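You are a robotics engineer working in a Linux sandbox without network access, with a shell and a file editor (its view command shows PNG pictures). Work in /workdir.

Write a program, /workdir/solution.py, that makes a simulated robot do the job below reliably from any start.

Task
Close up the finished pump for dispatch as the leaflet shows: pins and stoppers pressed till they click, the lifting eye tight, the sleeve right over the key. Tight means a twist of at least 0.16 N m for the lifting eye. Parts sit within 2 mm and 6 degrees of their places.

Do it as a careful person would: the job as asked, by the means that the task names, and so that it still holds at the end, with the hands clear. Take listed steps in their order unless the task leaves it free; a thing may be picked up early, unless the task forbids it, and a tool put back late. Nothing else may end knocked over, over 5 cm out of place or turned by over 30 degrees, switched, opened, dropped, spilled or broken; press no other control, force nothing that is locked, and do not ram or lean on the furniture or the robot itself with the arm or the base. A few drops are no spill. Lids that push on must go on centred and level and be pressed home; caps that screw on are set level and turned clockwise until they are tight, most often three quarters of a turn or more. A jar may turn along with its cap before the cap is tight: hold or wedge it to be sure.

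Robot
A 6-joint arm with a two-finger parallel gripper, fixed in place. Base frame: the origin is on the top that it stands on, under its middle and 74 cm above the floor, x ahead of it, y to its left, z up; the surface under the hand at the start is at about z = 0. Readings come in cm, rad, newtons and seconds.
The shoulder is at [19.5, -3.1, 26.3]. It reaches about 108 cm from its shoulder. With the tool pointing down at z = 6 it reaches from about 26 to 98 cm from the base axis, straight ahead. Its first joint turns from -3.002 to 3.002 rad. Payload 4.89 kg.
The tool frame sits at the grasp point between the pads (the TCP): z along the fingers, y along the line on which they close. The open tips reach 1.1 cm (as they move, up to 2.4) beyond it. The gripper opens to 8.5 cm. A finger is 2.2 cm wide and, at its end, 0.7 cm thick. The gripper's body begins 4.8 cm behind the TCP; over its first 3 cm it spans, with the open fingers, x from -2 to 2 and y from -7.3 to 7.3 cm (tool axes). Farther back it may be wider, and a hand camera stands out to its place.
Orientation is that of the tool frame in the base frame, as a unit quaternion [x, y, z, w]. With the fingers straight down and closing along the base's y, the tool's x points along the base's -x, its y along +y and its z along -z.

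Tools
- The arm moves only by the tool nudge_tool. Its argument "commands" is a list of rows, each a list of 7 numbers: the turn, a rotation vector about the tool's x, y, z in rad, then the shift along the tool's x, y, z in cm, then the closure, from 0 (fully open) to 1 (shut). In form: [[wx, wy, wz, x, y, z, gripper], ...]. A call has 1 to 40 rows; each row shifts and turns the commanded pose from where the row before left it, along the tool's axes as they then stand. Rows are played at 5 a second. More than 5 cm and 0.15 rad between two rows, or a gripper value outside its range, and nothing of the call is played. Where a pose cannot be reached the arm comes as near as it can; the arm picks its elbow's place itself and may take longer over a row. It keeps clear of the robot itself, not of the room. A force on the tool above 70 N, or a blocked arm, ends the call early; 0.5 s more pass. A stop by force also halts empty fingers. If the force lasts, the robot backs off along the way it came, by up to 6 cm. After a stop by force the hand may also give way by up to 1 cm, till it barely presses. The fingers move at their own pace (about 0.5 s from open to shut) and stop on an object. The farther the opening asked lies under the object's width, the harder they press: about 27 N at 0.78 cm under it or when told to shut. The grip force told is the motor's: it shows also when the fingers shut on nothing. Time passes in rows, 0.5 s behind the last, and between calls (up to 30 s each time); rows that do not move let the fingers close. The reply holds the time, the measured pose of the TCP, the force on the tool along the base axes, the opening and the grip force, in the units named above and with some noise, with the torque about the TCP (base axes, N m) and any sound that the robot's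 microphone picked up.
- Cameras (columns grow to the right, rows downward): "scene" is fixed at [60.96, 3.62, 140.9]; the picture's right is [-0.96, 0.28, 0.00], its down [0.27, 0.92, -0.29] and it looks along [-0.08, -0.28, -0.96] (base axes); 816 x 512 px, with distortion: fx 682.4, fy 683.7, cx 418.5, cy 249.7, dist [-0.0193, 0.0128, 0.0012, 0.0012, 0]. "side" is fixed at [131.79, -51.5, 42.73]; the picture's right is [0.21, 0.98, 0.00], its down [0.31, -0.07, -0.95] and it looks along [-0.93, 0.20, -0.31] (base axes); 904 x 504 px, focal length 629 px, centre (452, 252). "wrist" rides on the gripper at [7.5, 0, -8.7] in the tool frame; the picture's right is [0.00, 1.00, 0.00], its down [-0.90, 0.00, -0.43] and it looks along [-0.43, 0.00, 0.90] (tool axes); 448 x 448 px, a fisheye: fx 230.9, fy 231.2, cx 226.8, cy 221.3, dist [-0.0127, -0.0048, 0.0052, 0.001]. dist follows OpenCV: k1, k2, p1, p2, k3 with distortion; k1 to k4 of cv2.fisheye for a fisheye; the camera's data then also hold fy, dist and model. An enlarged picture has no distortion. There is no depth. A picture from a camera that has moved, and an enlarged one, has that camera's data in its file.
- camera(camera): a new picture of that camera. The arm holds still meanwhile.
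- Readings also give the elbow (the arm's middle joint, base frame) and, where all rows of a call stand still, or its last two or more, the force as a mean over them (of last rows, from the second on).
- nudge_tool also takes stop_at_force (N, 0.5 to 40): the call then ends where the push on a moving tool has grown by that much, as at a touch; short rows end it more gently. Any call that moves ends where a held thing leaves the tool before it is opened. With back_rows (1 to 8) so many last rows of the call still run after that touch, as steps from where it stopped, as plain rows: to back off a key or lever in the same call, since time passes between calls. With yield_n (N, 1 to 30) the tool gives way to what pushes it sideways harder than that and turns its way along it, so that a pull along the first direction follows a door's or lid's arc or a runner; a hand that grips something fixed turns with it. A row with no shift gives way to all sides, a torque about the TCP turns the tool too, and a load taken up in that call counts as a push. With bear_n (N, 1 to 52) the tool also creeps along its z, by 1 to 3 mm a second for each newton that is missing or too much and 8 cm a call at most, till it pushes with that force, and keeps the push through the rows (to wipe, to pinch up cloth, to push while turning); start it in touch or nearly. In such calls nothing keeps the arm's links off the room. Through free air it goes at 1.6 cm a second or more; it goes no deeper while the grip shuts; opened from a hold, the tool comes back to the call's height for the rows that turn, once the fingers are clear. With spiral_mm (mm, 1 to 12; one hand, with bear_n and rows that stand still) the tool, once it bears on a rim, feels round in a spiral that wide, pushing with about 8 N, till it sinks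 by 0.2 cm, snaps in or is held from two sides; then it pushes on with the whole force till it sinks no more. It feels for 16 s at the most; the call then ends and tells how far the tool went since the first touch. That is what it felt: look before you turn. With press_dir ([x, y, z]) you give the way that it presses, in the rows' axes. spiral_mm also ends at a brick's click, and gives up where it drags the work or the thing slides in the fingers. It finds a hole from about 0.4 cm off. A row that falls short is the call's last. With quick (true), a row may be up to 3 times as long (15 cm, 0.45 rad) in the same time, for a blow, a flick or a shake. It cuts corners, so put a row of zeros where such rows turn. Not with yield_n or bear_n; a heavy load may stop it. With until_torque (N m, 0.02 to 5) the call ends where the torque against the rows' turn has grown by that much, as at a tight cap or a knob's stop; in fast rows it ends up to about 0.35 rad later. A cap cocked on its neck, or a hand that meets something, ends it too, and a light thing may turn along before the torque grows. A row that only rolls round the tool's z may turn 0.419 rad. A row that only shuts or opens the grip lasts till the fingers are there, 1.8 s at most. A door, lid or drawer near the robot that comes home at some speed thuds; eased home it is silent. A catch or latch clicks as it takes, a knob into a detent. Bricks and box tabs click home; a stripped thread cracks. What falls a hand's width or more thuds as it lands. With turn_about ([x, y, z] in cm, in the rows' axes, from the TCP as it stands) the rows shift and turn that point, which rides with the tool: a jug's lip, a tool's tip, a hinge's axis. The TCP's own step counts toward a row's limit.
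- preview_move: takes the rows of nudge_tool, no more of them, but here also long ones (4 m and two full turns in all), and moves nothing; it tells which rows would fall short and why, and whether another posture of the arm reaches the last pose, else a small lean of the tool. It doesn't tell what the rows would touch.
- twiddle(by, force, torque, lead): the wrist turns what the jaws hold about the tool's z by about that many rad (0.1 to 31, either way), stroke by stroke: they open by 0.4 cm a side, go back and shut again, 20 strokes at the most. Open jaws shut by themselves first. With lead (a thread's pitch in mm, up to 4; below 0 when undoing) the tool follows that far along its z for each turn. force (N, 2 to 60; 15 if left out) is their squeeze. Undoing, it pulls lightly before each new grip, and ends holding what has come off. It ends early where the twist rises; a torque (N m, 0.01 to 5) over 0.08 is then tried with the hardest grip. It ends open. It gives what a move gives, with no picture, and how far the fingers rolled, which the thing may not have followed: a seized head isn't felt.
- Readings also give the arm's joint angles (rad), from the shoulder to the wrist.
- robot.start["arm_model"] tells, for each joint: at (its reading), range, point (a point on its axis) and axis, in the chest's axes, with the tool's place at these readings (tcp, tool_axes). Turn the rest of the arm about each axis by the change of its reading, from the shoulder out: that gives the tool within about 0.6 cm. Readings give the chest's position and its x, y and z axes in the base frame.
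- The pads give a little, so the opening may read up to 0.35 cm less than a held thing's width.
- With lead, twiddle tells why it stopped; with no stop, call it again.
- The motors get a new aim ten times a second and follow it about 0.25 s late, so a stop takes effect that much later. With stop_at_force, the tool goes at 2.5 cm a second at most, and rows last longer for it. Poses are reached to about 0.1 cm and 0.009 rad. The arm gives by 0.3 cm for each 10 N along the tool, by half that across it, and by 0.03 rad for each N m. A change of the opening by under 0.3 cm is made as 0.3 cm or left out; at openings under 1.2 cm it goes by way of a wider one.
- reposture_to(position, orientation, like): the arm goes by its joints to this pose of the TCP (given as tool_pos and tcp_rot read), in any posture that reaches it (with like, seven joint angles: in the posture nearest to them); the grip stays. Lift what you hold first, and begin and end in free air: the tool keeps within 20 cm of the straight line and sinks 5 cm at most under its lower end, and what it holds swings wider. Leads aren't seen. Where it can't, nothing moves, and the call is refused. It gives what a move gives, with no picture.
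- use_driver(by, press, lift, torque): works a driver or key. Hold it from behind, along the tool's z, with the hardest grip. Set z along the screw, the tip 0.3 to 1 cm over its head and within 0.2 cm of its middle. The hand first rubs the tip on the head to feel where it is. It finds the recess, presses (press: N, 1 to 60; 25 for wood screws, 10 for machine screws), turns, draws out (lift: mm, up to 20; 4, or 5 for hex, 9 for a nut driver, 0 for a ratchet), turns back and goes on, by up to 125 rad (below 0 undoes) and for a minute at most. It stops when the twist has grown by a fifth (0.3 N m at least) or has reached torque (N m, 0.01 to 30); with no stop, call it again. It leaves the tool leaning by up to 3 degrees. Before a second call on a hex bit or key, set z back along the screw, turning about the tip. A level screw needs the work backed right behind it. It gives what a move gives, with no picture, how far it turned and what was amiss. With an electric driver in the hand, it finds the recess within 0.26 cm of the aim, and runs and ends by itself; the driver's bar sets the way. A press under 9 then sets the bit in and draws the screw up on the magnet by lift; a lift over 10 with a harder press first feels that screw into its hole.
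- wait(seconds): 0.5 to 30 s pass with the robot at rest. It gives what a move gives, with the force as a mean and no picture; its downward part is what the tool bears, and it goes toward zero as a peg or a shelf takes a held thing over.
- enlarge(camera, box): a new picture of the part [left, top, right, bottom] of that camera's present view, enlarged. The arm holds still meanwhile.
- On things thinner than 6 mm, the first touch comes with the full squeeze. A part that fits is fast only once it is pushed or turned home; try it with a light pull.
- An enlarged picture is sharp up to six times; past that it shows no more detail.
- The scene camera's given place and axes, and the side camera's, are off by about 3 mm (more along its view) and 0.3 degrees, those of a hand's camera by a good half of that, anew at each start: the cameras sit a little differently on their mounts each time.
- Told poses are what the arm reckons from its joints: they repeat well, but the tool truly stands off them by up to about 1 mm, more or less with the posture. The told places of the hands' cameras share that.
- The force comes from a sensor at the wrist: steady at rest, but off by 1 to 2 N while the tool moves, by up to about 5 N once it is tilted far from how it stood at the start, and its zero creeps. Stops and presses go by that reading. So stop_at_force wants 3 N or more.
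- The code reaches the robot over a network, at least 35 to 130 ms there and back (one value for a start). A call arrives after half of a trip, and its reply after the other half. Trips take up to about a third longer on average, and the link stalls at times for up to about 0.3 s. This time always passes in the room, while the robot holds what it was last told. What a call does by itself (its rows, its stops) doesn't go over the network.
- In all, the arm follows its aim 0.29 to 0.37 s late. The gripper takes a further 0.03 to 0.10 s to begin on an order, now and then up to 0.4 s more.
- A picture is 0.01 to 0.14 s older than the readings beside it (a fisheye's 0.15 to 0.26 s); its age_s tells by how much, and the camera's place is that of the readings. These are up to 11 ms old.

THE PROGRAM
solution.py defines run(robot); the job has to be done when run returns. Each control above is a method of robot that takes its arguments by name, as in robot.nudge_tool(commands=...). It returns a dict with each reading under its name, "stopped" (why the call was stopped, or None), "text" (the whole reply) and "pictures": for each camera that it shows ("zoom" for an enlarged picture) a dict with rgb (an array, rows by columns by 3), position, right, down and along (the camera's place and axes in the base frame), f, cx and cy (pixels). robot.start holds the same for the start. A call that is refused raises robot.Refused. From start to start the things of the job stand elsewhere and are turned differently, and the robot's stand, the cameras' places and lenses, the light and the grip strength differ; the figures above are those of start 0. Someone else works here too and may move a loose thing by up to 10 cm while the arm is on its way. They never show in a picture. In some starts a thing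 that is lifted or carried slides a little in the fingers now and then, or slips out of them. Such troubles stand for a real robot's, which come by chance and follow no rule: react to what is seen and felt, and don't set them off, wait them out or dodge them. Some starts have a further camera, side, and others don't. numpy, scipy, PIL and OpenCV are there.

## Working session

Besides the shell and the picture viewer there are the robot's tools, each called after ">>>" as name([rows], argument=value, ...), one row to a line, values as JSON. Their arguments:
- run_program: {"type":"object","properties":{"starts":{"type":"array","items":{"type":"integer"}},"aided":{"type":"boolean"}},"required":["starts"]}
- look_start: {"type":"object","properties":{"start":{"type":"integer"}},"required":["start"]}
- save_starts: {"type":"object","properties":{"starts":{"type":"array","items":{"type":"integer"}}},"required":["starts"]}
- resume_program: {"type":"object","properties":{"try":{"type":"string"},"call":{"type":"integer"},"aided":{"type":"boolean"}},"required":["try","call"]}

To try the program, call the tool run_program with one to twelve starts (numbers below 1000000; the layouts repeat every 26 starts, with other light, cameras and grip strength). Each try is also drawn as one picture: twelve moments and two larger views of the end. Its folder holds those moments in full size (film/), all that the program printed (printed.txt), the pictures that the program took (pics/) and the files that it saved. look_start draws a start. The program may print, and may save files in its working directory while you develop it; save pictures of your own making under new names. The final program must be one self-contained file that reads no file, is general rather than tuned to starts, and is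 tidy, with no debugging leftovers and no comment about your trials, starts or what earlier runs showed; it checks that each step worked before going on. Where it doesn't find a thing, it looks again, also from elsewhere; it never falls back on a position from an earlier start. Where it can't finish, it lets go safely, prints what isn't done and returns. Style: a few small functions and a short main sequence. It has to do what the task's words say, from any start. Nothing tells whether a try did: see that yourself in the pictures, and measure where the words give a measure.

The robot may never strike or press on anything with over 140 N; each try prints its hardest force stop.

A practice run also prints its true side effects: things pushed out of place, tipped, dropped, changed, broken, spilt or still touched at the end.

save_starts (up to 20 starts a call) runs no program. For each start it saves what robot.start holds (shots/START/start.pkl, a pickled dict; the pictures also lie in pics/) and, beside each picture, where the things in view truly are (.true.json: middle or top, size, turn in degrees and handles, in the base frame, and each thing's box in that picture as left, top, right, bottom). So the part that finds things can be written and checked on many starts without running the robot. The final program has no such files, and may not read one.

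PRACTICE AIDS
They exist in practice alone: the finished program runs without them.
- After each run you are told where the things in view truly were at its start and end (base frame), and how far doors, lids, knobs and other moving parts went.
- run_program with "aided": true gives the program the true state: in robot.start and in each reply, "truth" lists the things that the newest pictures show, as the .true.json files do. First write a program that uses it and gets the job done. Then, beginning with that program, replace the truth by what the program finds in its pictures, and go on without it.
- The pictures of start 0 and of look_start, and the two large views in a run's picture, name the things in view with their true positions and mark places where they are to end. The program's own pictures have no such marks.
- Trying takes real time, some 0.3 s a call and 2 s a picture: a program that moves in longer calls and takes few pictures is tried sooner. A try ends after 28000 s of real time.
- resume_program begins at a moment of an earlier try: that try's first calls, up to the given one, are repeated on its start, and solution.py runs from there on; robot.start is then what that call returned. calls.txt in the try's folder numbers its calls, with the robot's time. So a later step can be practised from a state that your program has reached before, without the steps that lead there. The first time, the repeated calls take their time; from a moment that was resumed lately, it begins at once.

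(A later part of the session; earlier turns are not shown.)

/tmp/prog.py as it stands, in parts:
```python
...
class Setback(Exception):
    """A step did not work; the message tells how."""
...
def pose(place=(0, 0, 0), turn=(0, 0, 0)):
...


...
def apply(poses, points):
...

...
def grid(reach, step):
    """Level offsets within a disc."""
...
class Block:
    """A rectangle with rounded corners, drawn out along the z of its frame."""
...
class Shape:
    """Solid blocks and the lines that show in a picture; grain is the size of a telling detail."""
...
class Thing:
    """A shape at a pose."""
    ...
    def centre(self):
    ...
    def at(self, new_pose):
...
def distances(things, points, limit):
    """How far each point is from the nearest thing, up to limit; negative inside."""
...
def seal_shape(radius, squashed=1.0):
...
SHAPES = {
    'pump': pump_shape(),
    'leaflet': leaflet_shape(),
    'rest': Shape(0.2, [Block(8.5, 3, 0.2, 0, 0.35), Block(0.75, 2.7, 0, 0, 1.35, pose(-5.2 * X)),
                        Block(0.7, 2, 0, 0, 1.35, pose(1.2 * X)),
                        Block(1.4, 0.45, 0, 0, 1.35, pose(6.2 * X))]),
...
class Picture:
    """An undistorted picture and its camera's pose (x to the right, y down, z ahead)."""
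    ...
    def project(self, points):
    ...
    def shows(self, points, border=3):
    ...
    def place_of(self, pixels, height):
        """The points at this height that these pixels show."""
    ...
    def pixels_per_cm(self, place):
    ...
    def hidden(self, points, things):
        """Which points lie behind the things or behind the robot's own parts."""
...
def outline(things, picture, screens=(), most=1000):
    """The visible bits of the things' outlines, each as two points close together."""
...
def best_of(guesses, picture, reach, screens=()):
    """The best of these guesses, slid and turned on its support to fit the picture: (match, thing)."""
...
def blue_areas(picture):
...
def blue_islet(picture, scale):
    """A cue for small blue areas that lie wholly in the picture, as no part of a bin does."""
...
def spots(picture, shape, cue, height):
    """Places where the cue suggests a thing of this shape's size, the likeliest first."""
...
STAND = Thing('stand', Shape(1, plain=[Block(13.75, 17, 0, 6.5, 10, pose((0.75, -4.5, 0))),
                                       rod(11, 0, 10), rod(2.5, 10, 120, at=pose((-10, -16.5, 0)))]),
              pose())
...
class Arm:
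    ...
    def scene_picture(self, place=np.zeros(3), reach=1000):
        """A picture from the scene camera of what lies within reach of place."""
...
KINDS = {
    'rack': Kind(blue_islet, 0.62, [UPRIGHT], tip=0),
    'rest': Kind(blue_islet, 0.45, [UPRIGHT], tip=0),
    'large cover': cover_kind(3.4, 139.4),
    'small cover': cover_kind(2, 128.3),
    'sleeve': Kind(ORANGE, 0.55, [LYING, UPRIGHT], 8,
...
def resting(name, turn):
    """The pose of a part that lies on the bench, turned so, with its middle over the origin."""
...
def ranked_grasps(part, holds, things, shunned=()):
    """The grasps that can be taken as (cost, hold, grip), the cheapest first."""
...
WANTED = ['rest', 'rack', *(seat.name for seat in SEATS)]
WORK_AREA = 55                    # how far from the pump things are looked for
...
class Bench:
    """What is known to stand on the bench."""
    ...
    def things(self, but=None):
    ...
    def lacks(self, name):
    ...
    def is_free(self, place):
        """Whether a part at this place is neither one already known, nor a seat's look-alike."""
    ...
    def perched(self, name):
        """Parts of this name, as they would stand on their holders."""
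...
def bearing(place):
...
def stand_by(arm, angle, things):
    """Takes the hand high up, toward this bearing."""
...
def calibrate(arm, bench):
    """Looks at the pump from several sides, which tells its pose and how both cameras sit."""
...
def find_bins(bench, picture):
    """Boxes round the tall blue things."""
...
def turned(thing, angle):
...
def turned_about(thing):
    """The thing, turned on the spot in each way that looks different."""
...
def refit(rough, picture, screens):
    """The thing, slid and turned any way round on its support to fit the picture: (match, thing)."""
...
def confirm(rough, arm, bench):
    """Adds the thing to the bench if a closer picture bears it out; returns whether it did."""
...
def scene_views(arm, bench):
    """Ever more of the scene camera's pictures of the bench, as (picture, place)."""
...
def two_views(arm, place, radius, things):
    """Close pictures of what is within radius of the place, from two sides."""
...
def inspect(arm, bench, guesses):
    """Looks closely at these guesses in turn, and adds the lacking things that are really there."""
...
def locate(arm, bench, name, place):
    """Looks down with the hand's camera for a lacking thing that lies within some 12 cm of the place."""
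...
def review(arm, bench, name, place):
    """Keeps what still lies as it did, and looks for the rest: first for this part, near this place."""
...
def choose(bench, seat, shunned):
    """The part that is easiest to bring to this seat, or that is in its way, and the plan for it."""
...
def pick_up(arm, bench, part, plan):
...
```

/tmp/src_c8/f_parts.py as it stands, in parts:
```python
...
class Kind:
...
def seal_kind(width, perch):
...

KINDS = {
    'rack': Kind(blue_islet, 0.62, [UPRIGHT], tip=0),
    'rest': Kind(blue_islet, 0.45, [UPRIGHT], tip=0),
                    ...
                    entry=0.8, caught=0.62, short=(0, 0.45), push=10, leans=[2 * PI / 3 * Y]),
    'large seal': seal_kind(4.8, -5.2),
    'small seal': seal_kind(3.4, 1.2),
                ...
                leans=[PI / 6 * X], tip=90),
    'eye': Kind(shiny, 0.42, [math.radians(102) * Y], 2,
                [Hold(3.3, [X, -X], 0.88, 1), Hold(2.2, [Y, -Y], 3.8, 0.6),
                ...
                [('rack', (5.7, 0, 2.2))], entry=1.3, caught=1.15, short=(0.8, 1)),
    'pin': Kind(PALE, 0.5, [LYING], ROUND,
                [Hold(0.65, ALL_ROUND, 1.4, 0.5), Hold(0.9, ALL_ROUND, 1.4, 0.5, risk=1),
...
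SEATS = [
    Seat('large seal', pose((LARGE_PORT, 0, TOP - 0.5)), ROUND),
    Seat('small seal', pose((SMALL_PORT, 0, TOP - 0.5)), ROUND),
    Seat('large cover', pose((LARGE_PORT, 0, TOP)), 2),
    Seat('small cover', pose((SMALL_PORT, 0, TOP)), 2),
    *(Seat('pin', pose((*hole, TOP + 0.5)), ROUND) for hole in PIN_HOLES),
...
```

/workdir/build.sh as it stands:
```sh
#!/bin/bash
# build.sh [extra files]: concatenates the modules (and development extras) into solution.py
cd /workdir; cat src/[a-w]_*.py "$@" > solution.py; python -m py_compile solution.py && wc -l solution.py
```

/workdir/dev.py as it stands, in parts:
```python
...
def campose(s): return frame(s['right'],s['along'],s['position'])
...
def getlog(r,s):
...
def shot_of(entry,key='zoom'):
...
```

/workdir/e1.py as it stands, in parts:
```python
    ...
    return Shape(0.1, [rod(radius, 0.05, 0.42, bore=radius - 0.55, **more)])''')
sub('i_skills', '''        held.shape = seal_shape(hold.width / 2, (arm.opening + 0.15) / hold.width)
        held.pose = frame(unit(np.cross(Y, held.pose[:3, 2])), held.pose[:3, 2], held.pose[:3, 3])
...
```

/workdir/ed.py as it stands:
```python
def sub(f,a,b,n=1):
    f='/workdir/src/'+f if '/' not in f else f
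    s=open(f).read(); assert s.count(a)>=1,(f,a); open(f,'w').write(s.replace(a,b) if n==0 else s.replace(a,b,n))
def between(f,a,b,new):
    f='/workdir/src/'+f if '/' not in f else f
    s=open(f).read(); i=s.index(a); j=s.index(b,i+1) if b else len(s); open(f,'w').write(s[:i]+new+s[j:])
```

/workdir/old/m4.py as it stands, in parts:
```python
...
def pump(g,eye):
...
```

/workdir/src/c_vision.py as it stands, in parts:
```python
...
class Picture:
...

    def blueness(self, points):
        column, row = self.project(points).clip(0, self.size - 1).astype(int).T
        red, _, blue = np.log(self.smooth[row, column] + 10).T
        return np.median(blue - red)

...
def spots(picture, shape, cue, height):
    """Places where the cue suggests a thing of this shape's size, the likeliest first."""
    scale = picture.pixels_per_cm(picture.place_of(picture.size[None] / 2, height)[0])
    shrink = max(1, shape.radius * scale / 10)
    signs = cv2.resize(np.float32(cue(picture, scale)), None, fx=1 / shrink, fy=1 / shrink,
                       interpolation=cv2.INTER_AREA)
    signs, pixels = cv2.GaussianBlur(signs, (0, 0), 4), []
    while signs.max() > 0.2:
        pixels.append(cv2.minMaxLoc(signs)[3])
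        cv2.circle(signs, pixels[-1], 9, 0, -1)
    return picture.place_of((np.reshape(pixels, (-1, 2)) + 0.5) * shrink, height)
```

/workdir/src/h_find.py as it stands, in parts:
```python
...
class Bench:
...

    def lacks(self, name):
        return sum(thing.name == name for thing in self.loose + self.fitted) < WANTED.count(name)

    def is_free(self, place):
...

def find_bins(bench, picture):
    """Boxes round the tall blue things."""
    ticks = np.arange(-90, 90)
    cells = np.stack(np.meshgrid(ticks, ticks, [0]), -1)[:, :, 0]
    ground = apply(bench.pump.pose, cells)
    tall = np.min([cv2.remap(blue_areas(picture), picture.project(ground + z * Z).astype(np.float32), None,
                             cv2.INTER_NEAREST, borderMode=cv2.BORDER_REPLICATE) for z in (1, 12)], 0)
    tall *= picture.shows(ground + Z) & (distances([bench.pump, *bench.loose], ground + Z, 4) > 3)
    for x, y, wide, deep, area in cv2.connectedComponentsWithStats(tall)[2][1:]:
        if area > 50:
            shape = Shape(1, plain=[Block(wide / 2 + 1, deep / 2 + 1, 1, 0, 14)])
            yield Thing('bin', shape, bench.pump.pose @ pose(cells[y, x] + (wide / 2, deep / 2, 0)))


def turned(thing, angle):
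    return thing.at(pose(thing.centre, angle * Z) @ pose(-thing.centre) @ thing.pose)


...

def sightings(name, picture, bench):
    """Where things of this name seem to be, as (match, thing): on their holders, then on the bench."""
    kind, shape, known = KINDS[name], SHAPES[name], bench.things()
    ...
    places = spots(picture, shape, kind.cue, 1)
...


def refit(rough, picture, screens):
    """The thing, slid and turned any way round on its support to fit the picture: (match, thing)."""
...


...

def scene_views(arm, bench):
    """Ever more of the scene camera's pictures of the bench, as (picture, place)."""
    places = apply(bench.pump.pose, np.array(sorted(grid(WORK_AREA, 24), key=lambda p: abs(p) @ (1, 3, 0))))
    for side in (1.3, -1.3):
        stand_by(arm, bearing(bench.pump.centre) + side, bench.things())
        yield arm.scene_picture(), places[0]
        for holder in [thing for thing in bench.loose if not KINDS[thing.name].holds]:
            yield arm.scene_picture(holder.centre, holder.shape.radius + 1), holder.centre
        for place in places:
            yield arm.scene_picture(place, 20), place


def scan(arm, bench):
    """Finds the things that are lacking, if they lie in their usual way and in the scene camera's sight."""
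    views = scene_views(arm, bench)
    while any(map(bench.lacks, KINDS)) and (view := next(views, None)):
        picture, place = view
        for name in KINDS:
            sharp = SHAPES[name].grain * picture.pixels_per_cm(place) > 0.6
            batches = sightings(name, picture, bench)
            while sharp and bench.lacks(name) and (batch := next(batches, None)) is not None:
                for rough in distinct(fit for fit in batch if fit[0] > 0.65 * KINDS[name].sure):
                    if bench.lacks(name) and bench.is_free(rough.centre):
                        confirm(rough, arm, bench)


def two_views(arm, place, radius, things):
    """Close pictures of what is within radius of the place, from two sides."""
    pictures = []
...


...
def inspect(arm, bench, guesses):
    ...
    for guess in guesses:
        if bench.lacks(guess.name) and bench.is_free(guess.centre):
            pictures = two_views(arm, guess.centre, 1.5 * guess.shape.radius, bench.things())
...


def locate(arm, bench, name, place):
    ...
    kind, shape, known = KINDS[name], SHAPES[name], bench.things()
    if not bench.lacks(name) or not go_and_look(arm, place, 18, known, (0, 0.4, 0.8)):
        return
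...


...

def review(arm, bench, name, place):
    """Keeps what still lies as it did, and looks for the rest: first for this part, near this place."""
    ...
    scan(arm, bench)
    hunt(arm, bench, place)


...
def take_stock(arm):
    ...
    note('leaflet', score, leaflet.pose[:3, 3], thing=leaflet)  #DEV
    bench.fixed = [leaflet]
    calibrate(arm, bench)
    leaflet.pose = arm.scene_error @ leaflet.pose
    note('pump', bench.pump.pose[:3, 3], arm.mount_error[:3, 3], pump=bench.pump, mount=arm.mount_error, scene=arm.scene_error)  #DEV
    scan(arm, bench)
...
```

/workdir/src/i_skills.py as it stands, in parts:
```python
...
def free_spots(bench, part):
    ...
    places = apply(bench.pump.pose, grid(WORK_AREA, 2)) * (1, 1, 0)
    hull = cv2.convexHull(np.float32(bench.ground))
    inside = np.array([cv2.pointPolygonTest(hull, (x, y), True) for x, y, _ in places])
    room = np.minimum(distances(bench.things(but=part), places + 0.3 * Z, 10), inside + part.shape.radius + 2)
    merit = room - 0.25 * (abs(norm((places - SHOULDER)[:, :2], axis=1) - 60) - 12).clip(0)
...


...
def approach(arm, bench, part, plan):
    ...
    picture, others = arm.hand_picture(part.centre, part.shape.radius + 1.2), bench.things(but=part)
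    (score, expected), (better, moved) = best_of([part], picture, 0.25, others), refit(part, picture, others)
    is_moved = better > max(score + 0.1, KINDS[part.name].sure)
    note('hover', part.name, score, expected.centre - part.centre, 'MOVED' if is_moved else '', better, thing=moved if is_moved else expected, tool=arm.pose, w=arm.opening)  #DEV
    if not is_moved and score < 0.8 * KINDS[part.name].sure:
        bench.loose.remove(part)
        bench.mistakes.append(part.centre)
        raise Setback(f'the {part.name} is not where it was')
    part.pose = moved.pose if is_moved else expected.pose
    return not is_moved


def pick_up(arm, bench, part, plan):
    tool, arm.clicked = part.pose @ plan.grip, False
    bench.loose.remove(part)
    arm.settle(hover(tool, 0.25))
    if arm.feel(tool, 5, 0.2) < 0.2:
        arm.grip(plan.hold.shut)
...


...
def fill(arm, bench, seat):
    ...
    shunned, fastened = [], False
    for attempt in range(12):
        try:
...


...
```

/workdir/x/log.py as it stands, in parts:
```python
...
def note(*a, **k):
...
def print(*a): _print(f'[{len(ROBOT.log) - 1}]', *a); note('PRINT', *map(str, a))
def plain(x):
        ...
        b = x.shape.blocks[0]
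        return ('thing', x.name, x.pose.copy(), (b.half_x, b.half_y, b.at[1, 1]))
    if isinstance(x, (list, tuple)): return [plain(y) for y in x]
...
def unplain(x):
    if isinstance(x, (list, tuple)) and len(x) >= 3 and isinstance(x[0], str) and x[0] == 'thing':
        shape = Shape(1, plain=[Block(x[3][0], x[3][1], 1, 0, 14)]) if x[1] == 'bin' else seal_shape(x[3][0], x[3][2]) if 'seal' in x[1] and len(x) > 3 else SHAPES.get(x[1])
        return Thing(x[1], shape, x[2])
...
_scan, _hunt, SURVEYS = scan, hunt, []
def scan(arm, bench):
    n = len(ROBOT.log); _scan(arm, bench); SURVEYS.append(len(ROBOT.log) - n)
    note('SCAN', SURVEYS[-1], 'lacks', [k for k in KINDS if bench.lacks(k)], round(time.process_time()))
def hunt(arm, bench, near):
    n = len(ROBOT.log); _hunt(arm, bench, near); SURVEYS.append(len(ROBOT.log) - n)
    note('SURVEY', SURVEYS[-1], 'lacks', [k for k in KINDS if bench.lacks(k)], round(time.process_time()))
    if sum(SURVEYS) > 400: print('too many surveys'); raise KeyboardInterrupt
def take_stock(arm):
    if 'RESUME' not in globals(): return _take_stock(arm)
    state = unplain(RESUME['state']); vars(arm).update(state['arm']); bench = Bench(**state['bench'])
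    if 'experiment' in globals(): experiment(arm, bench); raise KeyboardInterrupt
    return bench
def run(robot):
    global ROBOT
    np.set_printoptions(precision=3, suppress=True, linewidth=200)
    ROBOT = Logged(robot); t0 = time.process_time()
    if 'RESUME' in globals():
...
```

```bash
cd /workdir && sed -i "s|f='/workdir/src/'+f if '/' not in f else f|f='/workdir/src/'+f.removesuffix('.py')+'.py' if '/' not in f else f|" ed.py && python e1.py && cat > e2.py <<'E'
from ed import *
# dev log: the squashed seal
for f in ('/workdir/x/log.py','/workdir/dev.py'):
    sub(f, "seal_shape(x[3][0], x[3][2])", "seal_shape(x[3][0], at=x[3][2] if np.ndim(x[3][2]) else np.diag([1, x[3][2], 1, 1]))")
sub('/workdir/x/log.py', "b.at[1, 1]))", "b.at.copy()))")
# pictures know their own scale
sub('c_vision', '''    def blueness(self, points):''', '''    def scale(self, height=1):
        """Pixels to the cm for what the picture's middle shows at this height."""
        return self.pixels_per_cm(self.place_of(self.size[None] / 2, height)[0])

    def blueness(self, points):''')
sub('c_vision', '''    scale = picture.pixels_per_cm(picture.place_of(picture.size[None] / 2, height)[0])
''', '''    scale = picture.scale(height)
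''')
# bins
between('h_find', 'def find_bins', 'def turned(', '''def find_bins(pump, picture):
    """Boxes round the tall blue things."""
    ticks = np.arange(-90, 90)
    cells = np.stack(np.meshgrid(ticks, ticks, [0]), -1)[:, :, 0]
    ground = apply(pump.pose, cells)
    blue = blue_areas(picture) * ~blue_islet(picture, picture.scale())
    tall = np.min([cv2.remap(blue, picture.project(ground + z * Z).astype(np.float32), None,
                             cv2.INTER_NEAREST, borderMode=cv2.BORDER_REPLICATE) for z in (1, 10)], 0)
    tall *= picture.shows(ground + Z, 0) & (distances([pump, STAND], ground + Z, 4) > 3)
    for x, y, wide, deep, area in cv2.connectedComponentsWithStats(tall)[2][1:]:
        if area > 10:
            shape = Shape(1, plain=[Block(wide / 2 + 1, deep / 2 + 1, 1, 0, 14)])
            yield Thing('bin', shape, pump.pose @ pose(cells[y, x] + (wide / 2, deep / 2, 0)))


''')
between('h_find', 'def sightings(', 'def refit(', '''def on_holders(name, picture, bench):
    """How well a thing of this name fits each of its perches: (match, thing)."""
    return [best_of(turned_about(thing), picture, 0.4, bench.things()) for thing in bench.perched(name)]


def on_bench(name, picture, bench):
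    """Where things of this name seem to lie on the bench: (match, thing)."""
    kind, shape, known = KINDS[name], SHAPES[name], bench.things()
    places = spots(picture, shape, kind.cue, 1)
    places = places[~picture.hidden(places * (1, 1, 0.2), known)]
    lying = [Thing(name, shape, pose(place * (1, 1, 0)) @ resting(name, kind.rests[0])) for place in places
             if norm(place - bench.pump.centre) < WORK_AREA and bench.is_free(place)]
    return [best_of(turned_about(thing), picture, 0.7 * shape.radius, known) for thing in lying]


''')
between('h_find', 'def scene_views(', 'def two_views(', '''def scene_views(arm, bench):
    """Ever more of the scene camera's pictures, each with the way in which it is searched."""
    yield arm.scene_picture(), on_bench
    for holder in [thing for thing in bench.loose if not KINDS[thing.name].holds]:
        yield arm.scene_picture(holder.centre, holder.shape.radius + 1), on_holders
    for place in sorted(grid(WORK_AREA, 24), key=lambda place: abs(place) @ (1, 3, 0)):
        yield arm.scene_picture(apply(bench.pump.pose, place[None])[0], 20), on_bench


def scan(arm, bench, side):
    """Finds the things that are lacking, if they lie in their usual way and in the scene camera's sight."""
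    if bench.lacking():
        stand_by(arm, bearing(bench.pump.centre) + side, bench.things())
    views, tried = scene_views(arm, bench), []
    while bench.lacking() and (view := next(views, None)):
        picture, sightings = view
        for name in bench.lacking():
            fits = sightings(name, picture, bench) if SHAPES[name].grain * picture.scale() > 0.6 else []
            for rough in distinct(fit for fit in fits if fit[0] > 0.65 * KINDS[name].sure):
                is_new = all(norm(rough.centre - thing.centre) > 0.5 for thing in tried if thing.name == name)
                if is_new and name in bench.lacking() and bench.is_free(rough.centre):
                    confirm(rough, arm, bench)
                    tried.append(rough)


''')
sub('h_find', '''    def lacks(self, name):
        return sum(thing.name == name for thing in self.loose + self.fitted) < WANTED.count(name)
''', '''    def lacking(self):
        names = [thing.name for thing in self.loose + self.fitted]
        return [name for name in KINDS if names.count(name) < WANTED.count(name)]

    def inset(self, places):
        """How far within the proven part of the bench each place lies."""
        hull = cv2.convexHull(np.float32([self.pump.centre[:2], *self.ground]))
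        return np.array([cv2.pointPolygonTest(hull, (x, y), True) for x, y, _ in places])
''')
sub('h_find', "if bench.lacks(guess.name) and", "if guess.name in bench.lacking() and")
sub('h_find', "if not bench.lacks(name) or not", "if name not in bench.lacking() or not")
between('h_find', 'def hunt(', 'def review(', '''def hunt(arm, bench, near):
    """Looks for what is lacking: with the scene camera, then closely at its hints, then from near outward."""
    for side in (1.3, -1.3):
        scan(arm, bench, side)
    hints, bench.hints = [hint for hint in bench.hints if hint[1].name in bench.lacking()], []
    inspect(arm, bench, distinct(hint for hint in hints if bench.is_free(hint[1].centre))[:8])
    places = apply(bench.pump.pose, grid(WORK_AREA, 15))
    for place in sorted(places[bench.inset(places) > -10], key=lambda place: norm(place - near)):
        for name in bench.lacking():
            locate(arm, bench, name, place)


''')
sub('h_find', '''    scan(arm, bench)
    hunt(arm, bench, place)''', '''    hunt(arm, bench, place)''')
sub('h_find', '''    bench.fixed = [leaflet]
    calibrate(arm, bench)
    leaflet.pose = arm.scene_error @ leaflet.pose
''', '''    bench.fixed = [leaflet, *find_bins(bench.pump, picture)]
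    calibrate(arm, bench)
    for thing in bench.fixed:
        thing.pose = arm.scene_error @ thing.pose
''')
sub('h_find', '''    scan(arm, bench)
    bench.fixed += find_bins(bench, picture)
''', '')
sub('i_skills', '''    hull = cv2.convexHull(np.float32(bench.ground))
    inside = np.array([cv2.pointPolygonTest(hull, (x, y), True) for x, y, _ in places])
''', '''    inside = bench.inset(places)
''')
between('/workdir/x/log.py', 'def scan(', 'def take_stock', '''def scan(arm, bench, side):
    n = len(ROBOT.log); _scan(arm, bench, side)
    if len(ROBOT.log) > n: note('SCAN', len(ROBOT.log) - n, 'lacks', bench.lacking(), round(time.process_time()))
def hunt(arm, bench, near):
    n = len(ROBOT.log); _hunt(arm, bench, near); SURVEYS.append(len(ROBOT.log) - n)
    note('SURVEY', SURVEYS[-1], 'lacks', bench.lacking(), round(time.process_time()))
    if sum(SURVEYS) > 500: print('too many surveys'); raise KeyboardInterrupt
''')
E
python e2.py; grep -n "lacks" src/*.py; cat t31.py
```

```text
from t28 import *
for d in sorted(glob.glob('/workdir/runs/0*_start*')):
    r,s=int(d.split('/')[-1][:3]),int(d.split('start')[-1])
    if r<24 or r in(26,27): continue
    try: L,N=getlog(r,s)
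    except Exception: continue
    N=unplain(N); T=true_things(s)
    i,a,k=[n for n in N if 'mount' in n[2]][0]; E=k['scene']; b=Bench(k['pump']); b.fixed=[[n for n in N if n[1][0]=='leaflet'][0][2]['thing']]
    end=[i for i,a,k in N if a[0]=='SURVEY'][0]; conf={i for i,a,k in N if a[0]=='confirm'}
    J=[j for j in range(i+1,end+1) if L[j][0]=='enlarge' and L[j][1]['camera']=='scene' and j not in conf]
    P=[Picture(sh:=shot_of(L[j]),E@campose(sh)) for j in J]; out=''
    for name in ('rack','rest'):
        B=sorted(list(sightings(name,P[0],b))[1],key=lambda x:-x[0]); D=distinct(B)
        out+=f' {name} '+' '.join('%.2f'%sc for sc,t in B if t in D)
        if B: b.add(B[0][1])
    out+=' bins '+str([(int(t.centre[0]),int(t.centre[1]),int(2*t.shape.blocks[0].half_x),int(2*t.shape.blocks[0].half_y)) for t in find_bins(b,P[0])])
    for name in ('pin','eye'):
        S=[spots(p,SHAPES[name],KINDS[name].cue,1) for p in P[3:]]; A=np.vstack(S) if S else np.zeros((1,3))
        out+=f' {name} {len(A)//max(1,len(S))}: '+' '.join('%.1f'%norm(A[:,:2]-np.array(t['centre'])[:2],axis=1).min() for t in T if t['name']==NAMES[name] and t['centre'][2]<1.2)
    print(r,s,len(P),out)
```

```bash
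cd /workdir && cat > e3.py <<'E'
from ed import *
between('i_skills', "    (score, expected), (better, moved) =", "def pick_up(", '''    (score, expected), (better, moved) = best_of([part], picture, 0.25, others), refit(part, picture, others)
    sure = KINDS[part.name].sure
    note('hover', part.name, score, expected.centre - part.centre, 'MOVED' if better > max(score + 0.1, sure) else '', better, len(outline([part], picture, others)) / len(outline([part], picture)), thing=moved if better > max(score + 0.1, sure) else expected, tool=arm.pose, w=arm.opening)  #DEV
    if better > max(score + 0.1, sure):
        part.pose = moved.pose
        return False
    if score > 0.8 * sure:
        part.pose = expected.pose
    elif len(outline([part], picture, others)) > 0.8 * len(outline([part], picture)):       # nothing hides it
        bench.loose.remove(part)
        bench.mistakes.append(part.centre)
        raise Setback(f'the {part.name} is not where it was')
    return True


''')
sub('i_skills', 'for attempt in range(12):', 'for attempt in range(16):')
s=open('src/f_parts.py').read()
i=s.index("    'eye': Kind("); j=s.index("    'pin': Kind("); eye=s[i:j]; s=s[:i]+s[j:]
s=s.replace("    'large seal': seal_kind(", eye+"    'large seal': seal_kind(").replace("KINDS = {\n", "KINDS = {                         # in the order of the search: the eye's ring could pass for a seal\n")
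open('src/f_parts.py','w').write(s)
E
python e3.py; cat > t32.py <<'E'
from vw import *
for d in sorted(glob.glob('/workdir/runs/0*_start*')):
    r,s=int(d.split('/')[-1][:3]),int(d.split('start')[-1])
    if r<24 or r in(26,27): continue
    L,N=getlog(r,s); N=unplain(N)
    i,a,k=[n for n in N if n[1][0]=='leaflet'][0]; pump=[n for n in N if 'mount' in n[2]][0][2]['pump']
    P=Picture(sh:=shot_of(L[i]),campose(sh))
    print(r,s,[(*(inv(pump.pose)@t.pose)[:2,3].round().astype(int).tolist(),int(2*t.shape.blocks[0].half_x),int(2*t.shape.blocks[0].half_y)) for t in find_bins(pump,P)])
E
OPENBLAS_NUM_THREADS=1 python t32.py
cat > t33.py <<'E'
from vw import *
L,N=getlog(29,41); N=unplain(N)
st=[k['state'] for i,a,k in N if 'state' in k and a[1]==9][0]; b=Bench(**st['bench'])
part=[t for t in b.loose if t.name=='pin'][0]; things=b.things(but=part)
t=time.time(); R=ranked_grasps(part,KINDS['pin'].holds,things); print(time.time()-t)
for c,h,g in R[:8]: print(round(c,1),h.width,h.aside,(part.pose@g)[:3,2].round(2),(part.pose@g)[:3,0].round(2))
t=time.time(); p,plan=choose(b,SEATS[9],[]); print(time.time()-t,plan.cost,plan.hold.aside,plan.hold.width,plan.seated)
E
OPENBLAS_NUM_THREADS=1 python t33.py
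```

```text
24 0 [(-47, 38, 34, 19), (50, 43, 39, 30)]
24 12 [(-50, 42, 41, 28), (46, 40, 33, 26)]
24 3 [(-52, 42, 45, 29), (50, 38, 39, 20), (87, 37, 8, 13)]
0.15329504013061523
2.2 2.85 0.7 [-0. -0. -1.] [ 0.2   0.98 -0.  ]
2.2 2.85 -0.7 [-0. -0. -1.] [-0.2  -0.98  0.  ]
2.2 2.85 0.7 [-0. -0. -1.] [-0.15  0.99  0.  ]
2.2 2.85 -0.7 [-0. -0. -1.] [ 0.15 -0.99 -0.  ]
5.9 2.85 0.0 [ 0.07 -0.49 -0.87] [ 0.13 -0.86  0.5 ]
5.9 2.85 0.0 [-0.1  -0.49 -0.87] [-0.17 -0.85  0.5 ]
7.4 2.85 0.0 [ 0.04 -0.26 -0.97] [-0.14  0.96 -0.26]
7.4 2.85 0.0 [ 0.04 -0.26 -0.97] [ 0.14 -0.96  0.26]
6.61165714263916 7.262416684222471 0.7 2.85 FalseTraceback (most recent call last):
  File "/workdir/t32.py", line 5, in <module>
    L,N=getlog(r,s); N=unplain(N)
        ~~~~~~^^^^^
  File "/workdir/dev.py", line 30, in getlog
    d=f'/workdir/runs/{int(r):03d}_start{s}'; L,N=pickle.load(open(d+'/log.pkl','rb'))
                                                  ~~~~~~~~~~~^^^^^^^^^^^^^^^^^^^^^^^^^
EOFError: Ran out of input
```

```bash
cd /workdir && sed -i 's|    L,N=getlog(r,s); N=unplain(N)|    try: L,N=getlog(r,s); N=unplain(N)\n    except Exception: continue|' t32.py && OPENBLAS_NUM_THREADS=1 python t32.py
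```

```text
24 0 [(-47, 38, 34, 19), (50, 43, 39, 30)]
24 12 [(-50, 42, 41, 28), (46, 40, 33, 26)]
24 3 [(-52, 42, 45, 29), (50, 38, 39, 20), (87, 37, 8, 13)]
25 27 [(-86, 35, 10, 15), (-50, 38, 40, 19), (50, 41, 39, 28)]
25 28 [(49, 43, 37, 29)]
25 30 [(-39, 41, 19, 26), (51, 44, 42, 32)]
25 31 [(-38, 36, 19, 15), (49, 45, 37, 32), (-33, 45, 6, 8)]
25 32 [(-42, 43, 23, 30), (50, 44, 41, 33)]
25 33 [(-50, 39, 41, 23), (49, 46, 39, 36), (-86, 38, 10, 14)]
28 34 [(-50, 44, 41, 33), (44, 43, 28, 30)]
28 35 [(-47, 43, 36, 32), (50, 43, 39, 32)]
28 36 [(-51, 43, 44, 33), (39, 30, 15, 6)]
28 37 [(-53, 42, 44, 29), (40, 31, 21, 8)]
28 38 [(-51, 45, 42, 34), (45, 44, 32, 31)]
28 39 [(-34, 36, 12, 17), (49, 42, 37, 30)]
29 40 [(-48, 37, 39, 18), (51, 36, 40, 15), (85, 36, 4, 10)]
29 41 [(-44, 37, 31, 18), (52, 42, 41, 29)]
29 42 [(-44, 31, 30, 9), (51, 42, 39, 29)]
29 43 [(-86, 39, 11, 24), (-49, 41, 40, 28), (50, 45, 39, 36)]
29 44 [(-38, 34, 17, 15), (51, 43, 41, 32)]
29 45 [(-50, 41, 39, 28), (50, 39, 39, 22), (86, 40, 10, 17), (-84, 41, 6, 14)]
29 46 [(-50, 44, 41, 32), (36, 35, 9, 15)]
29 47 [(-50, 43, 40, 31), (40, 37, 21, 19)]
```

```bash
cd /workdir && ./build.sh x/log.py && python -m pyflakes solution.py 2>/dev/null | head
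```

```text
1955 solution.py
```

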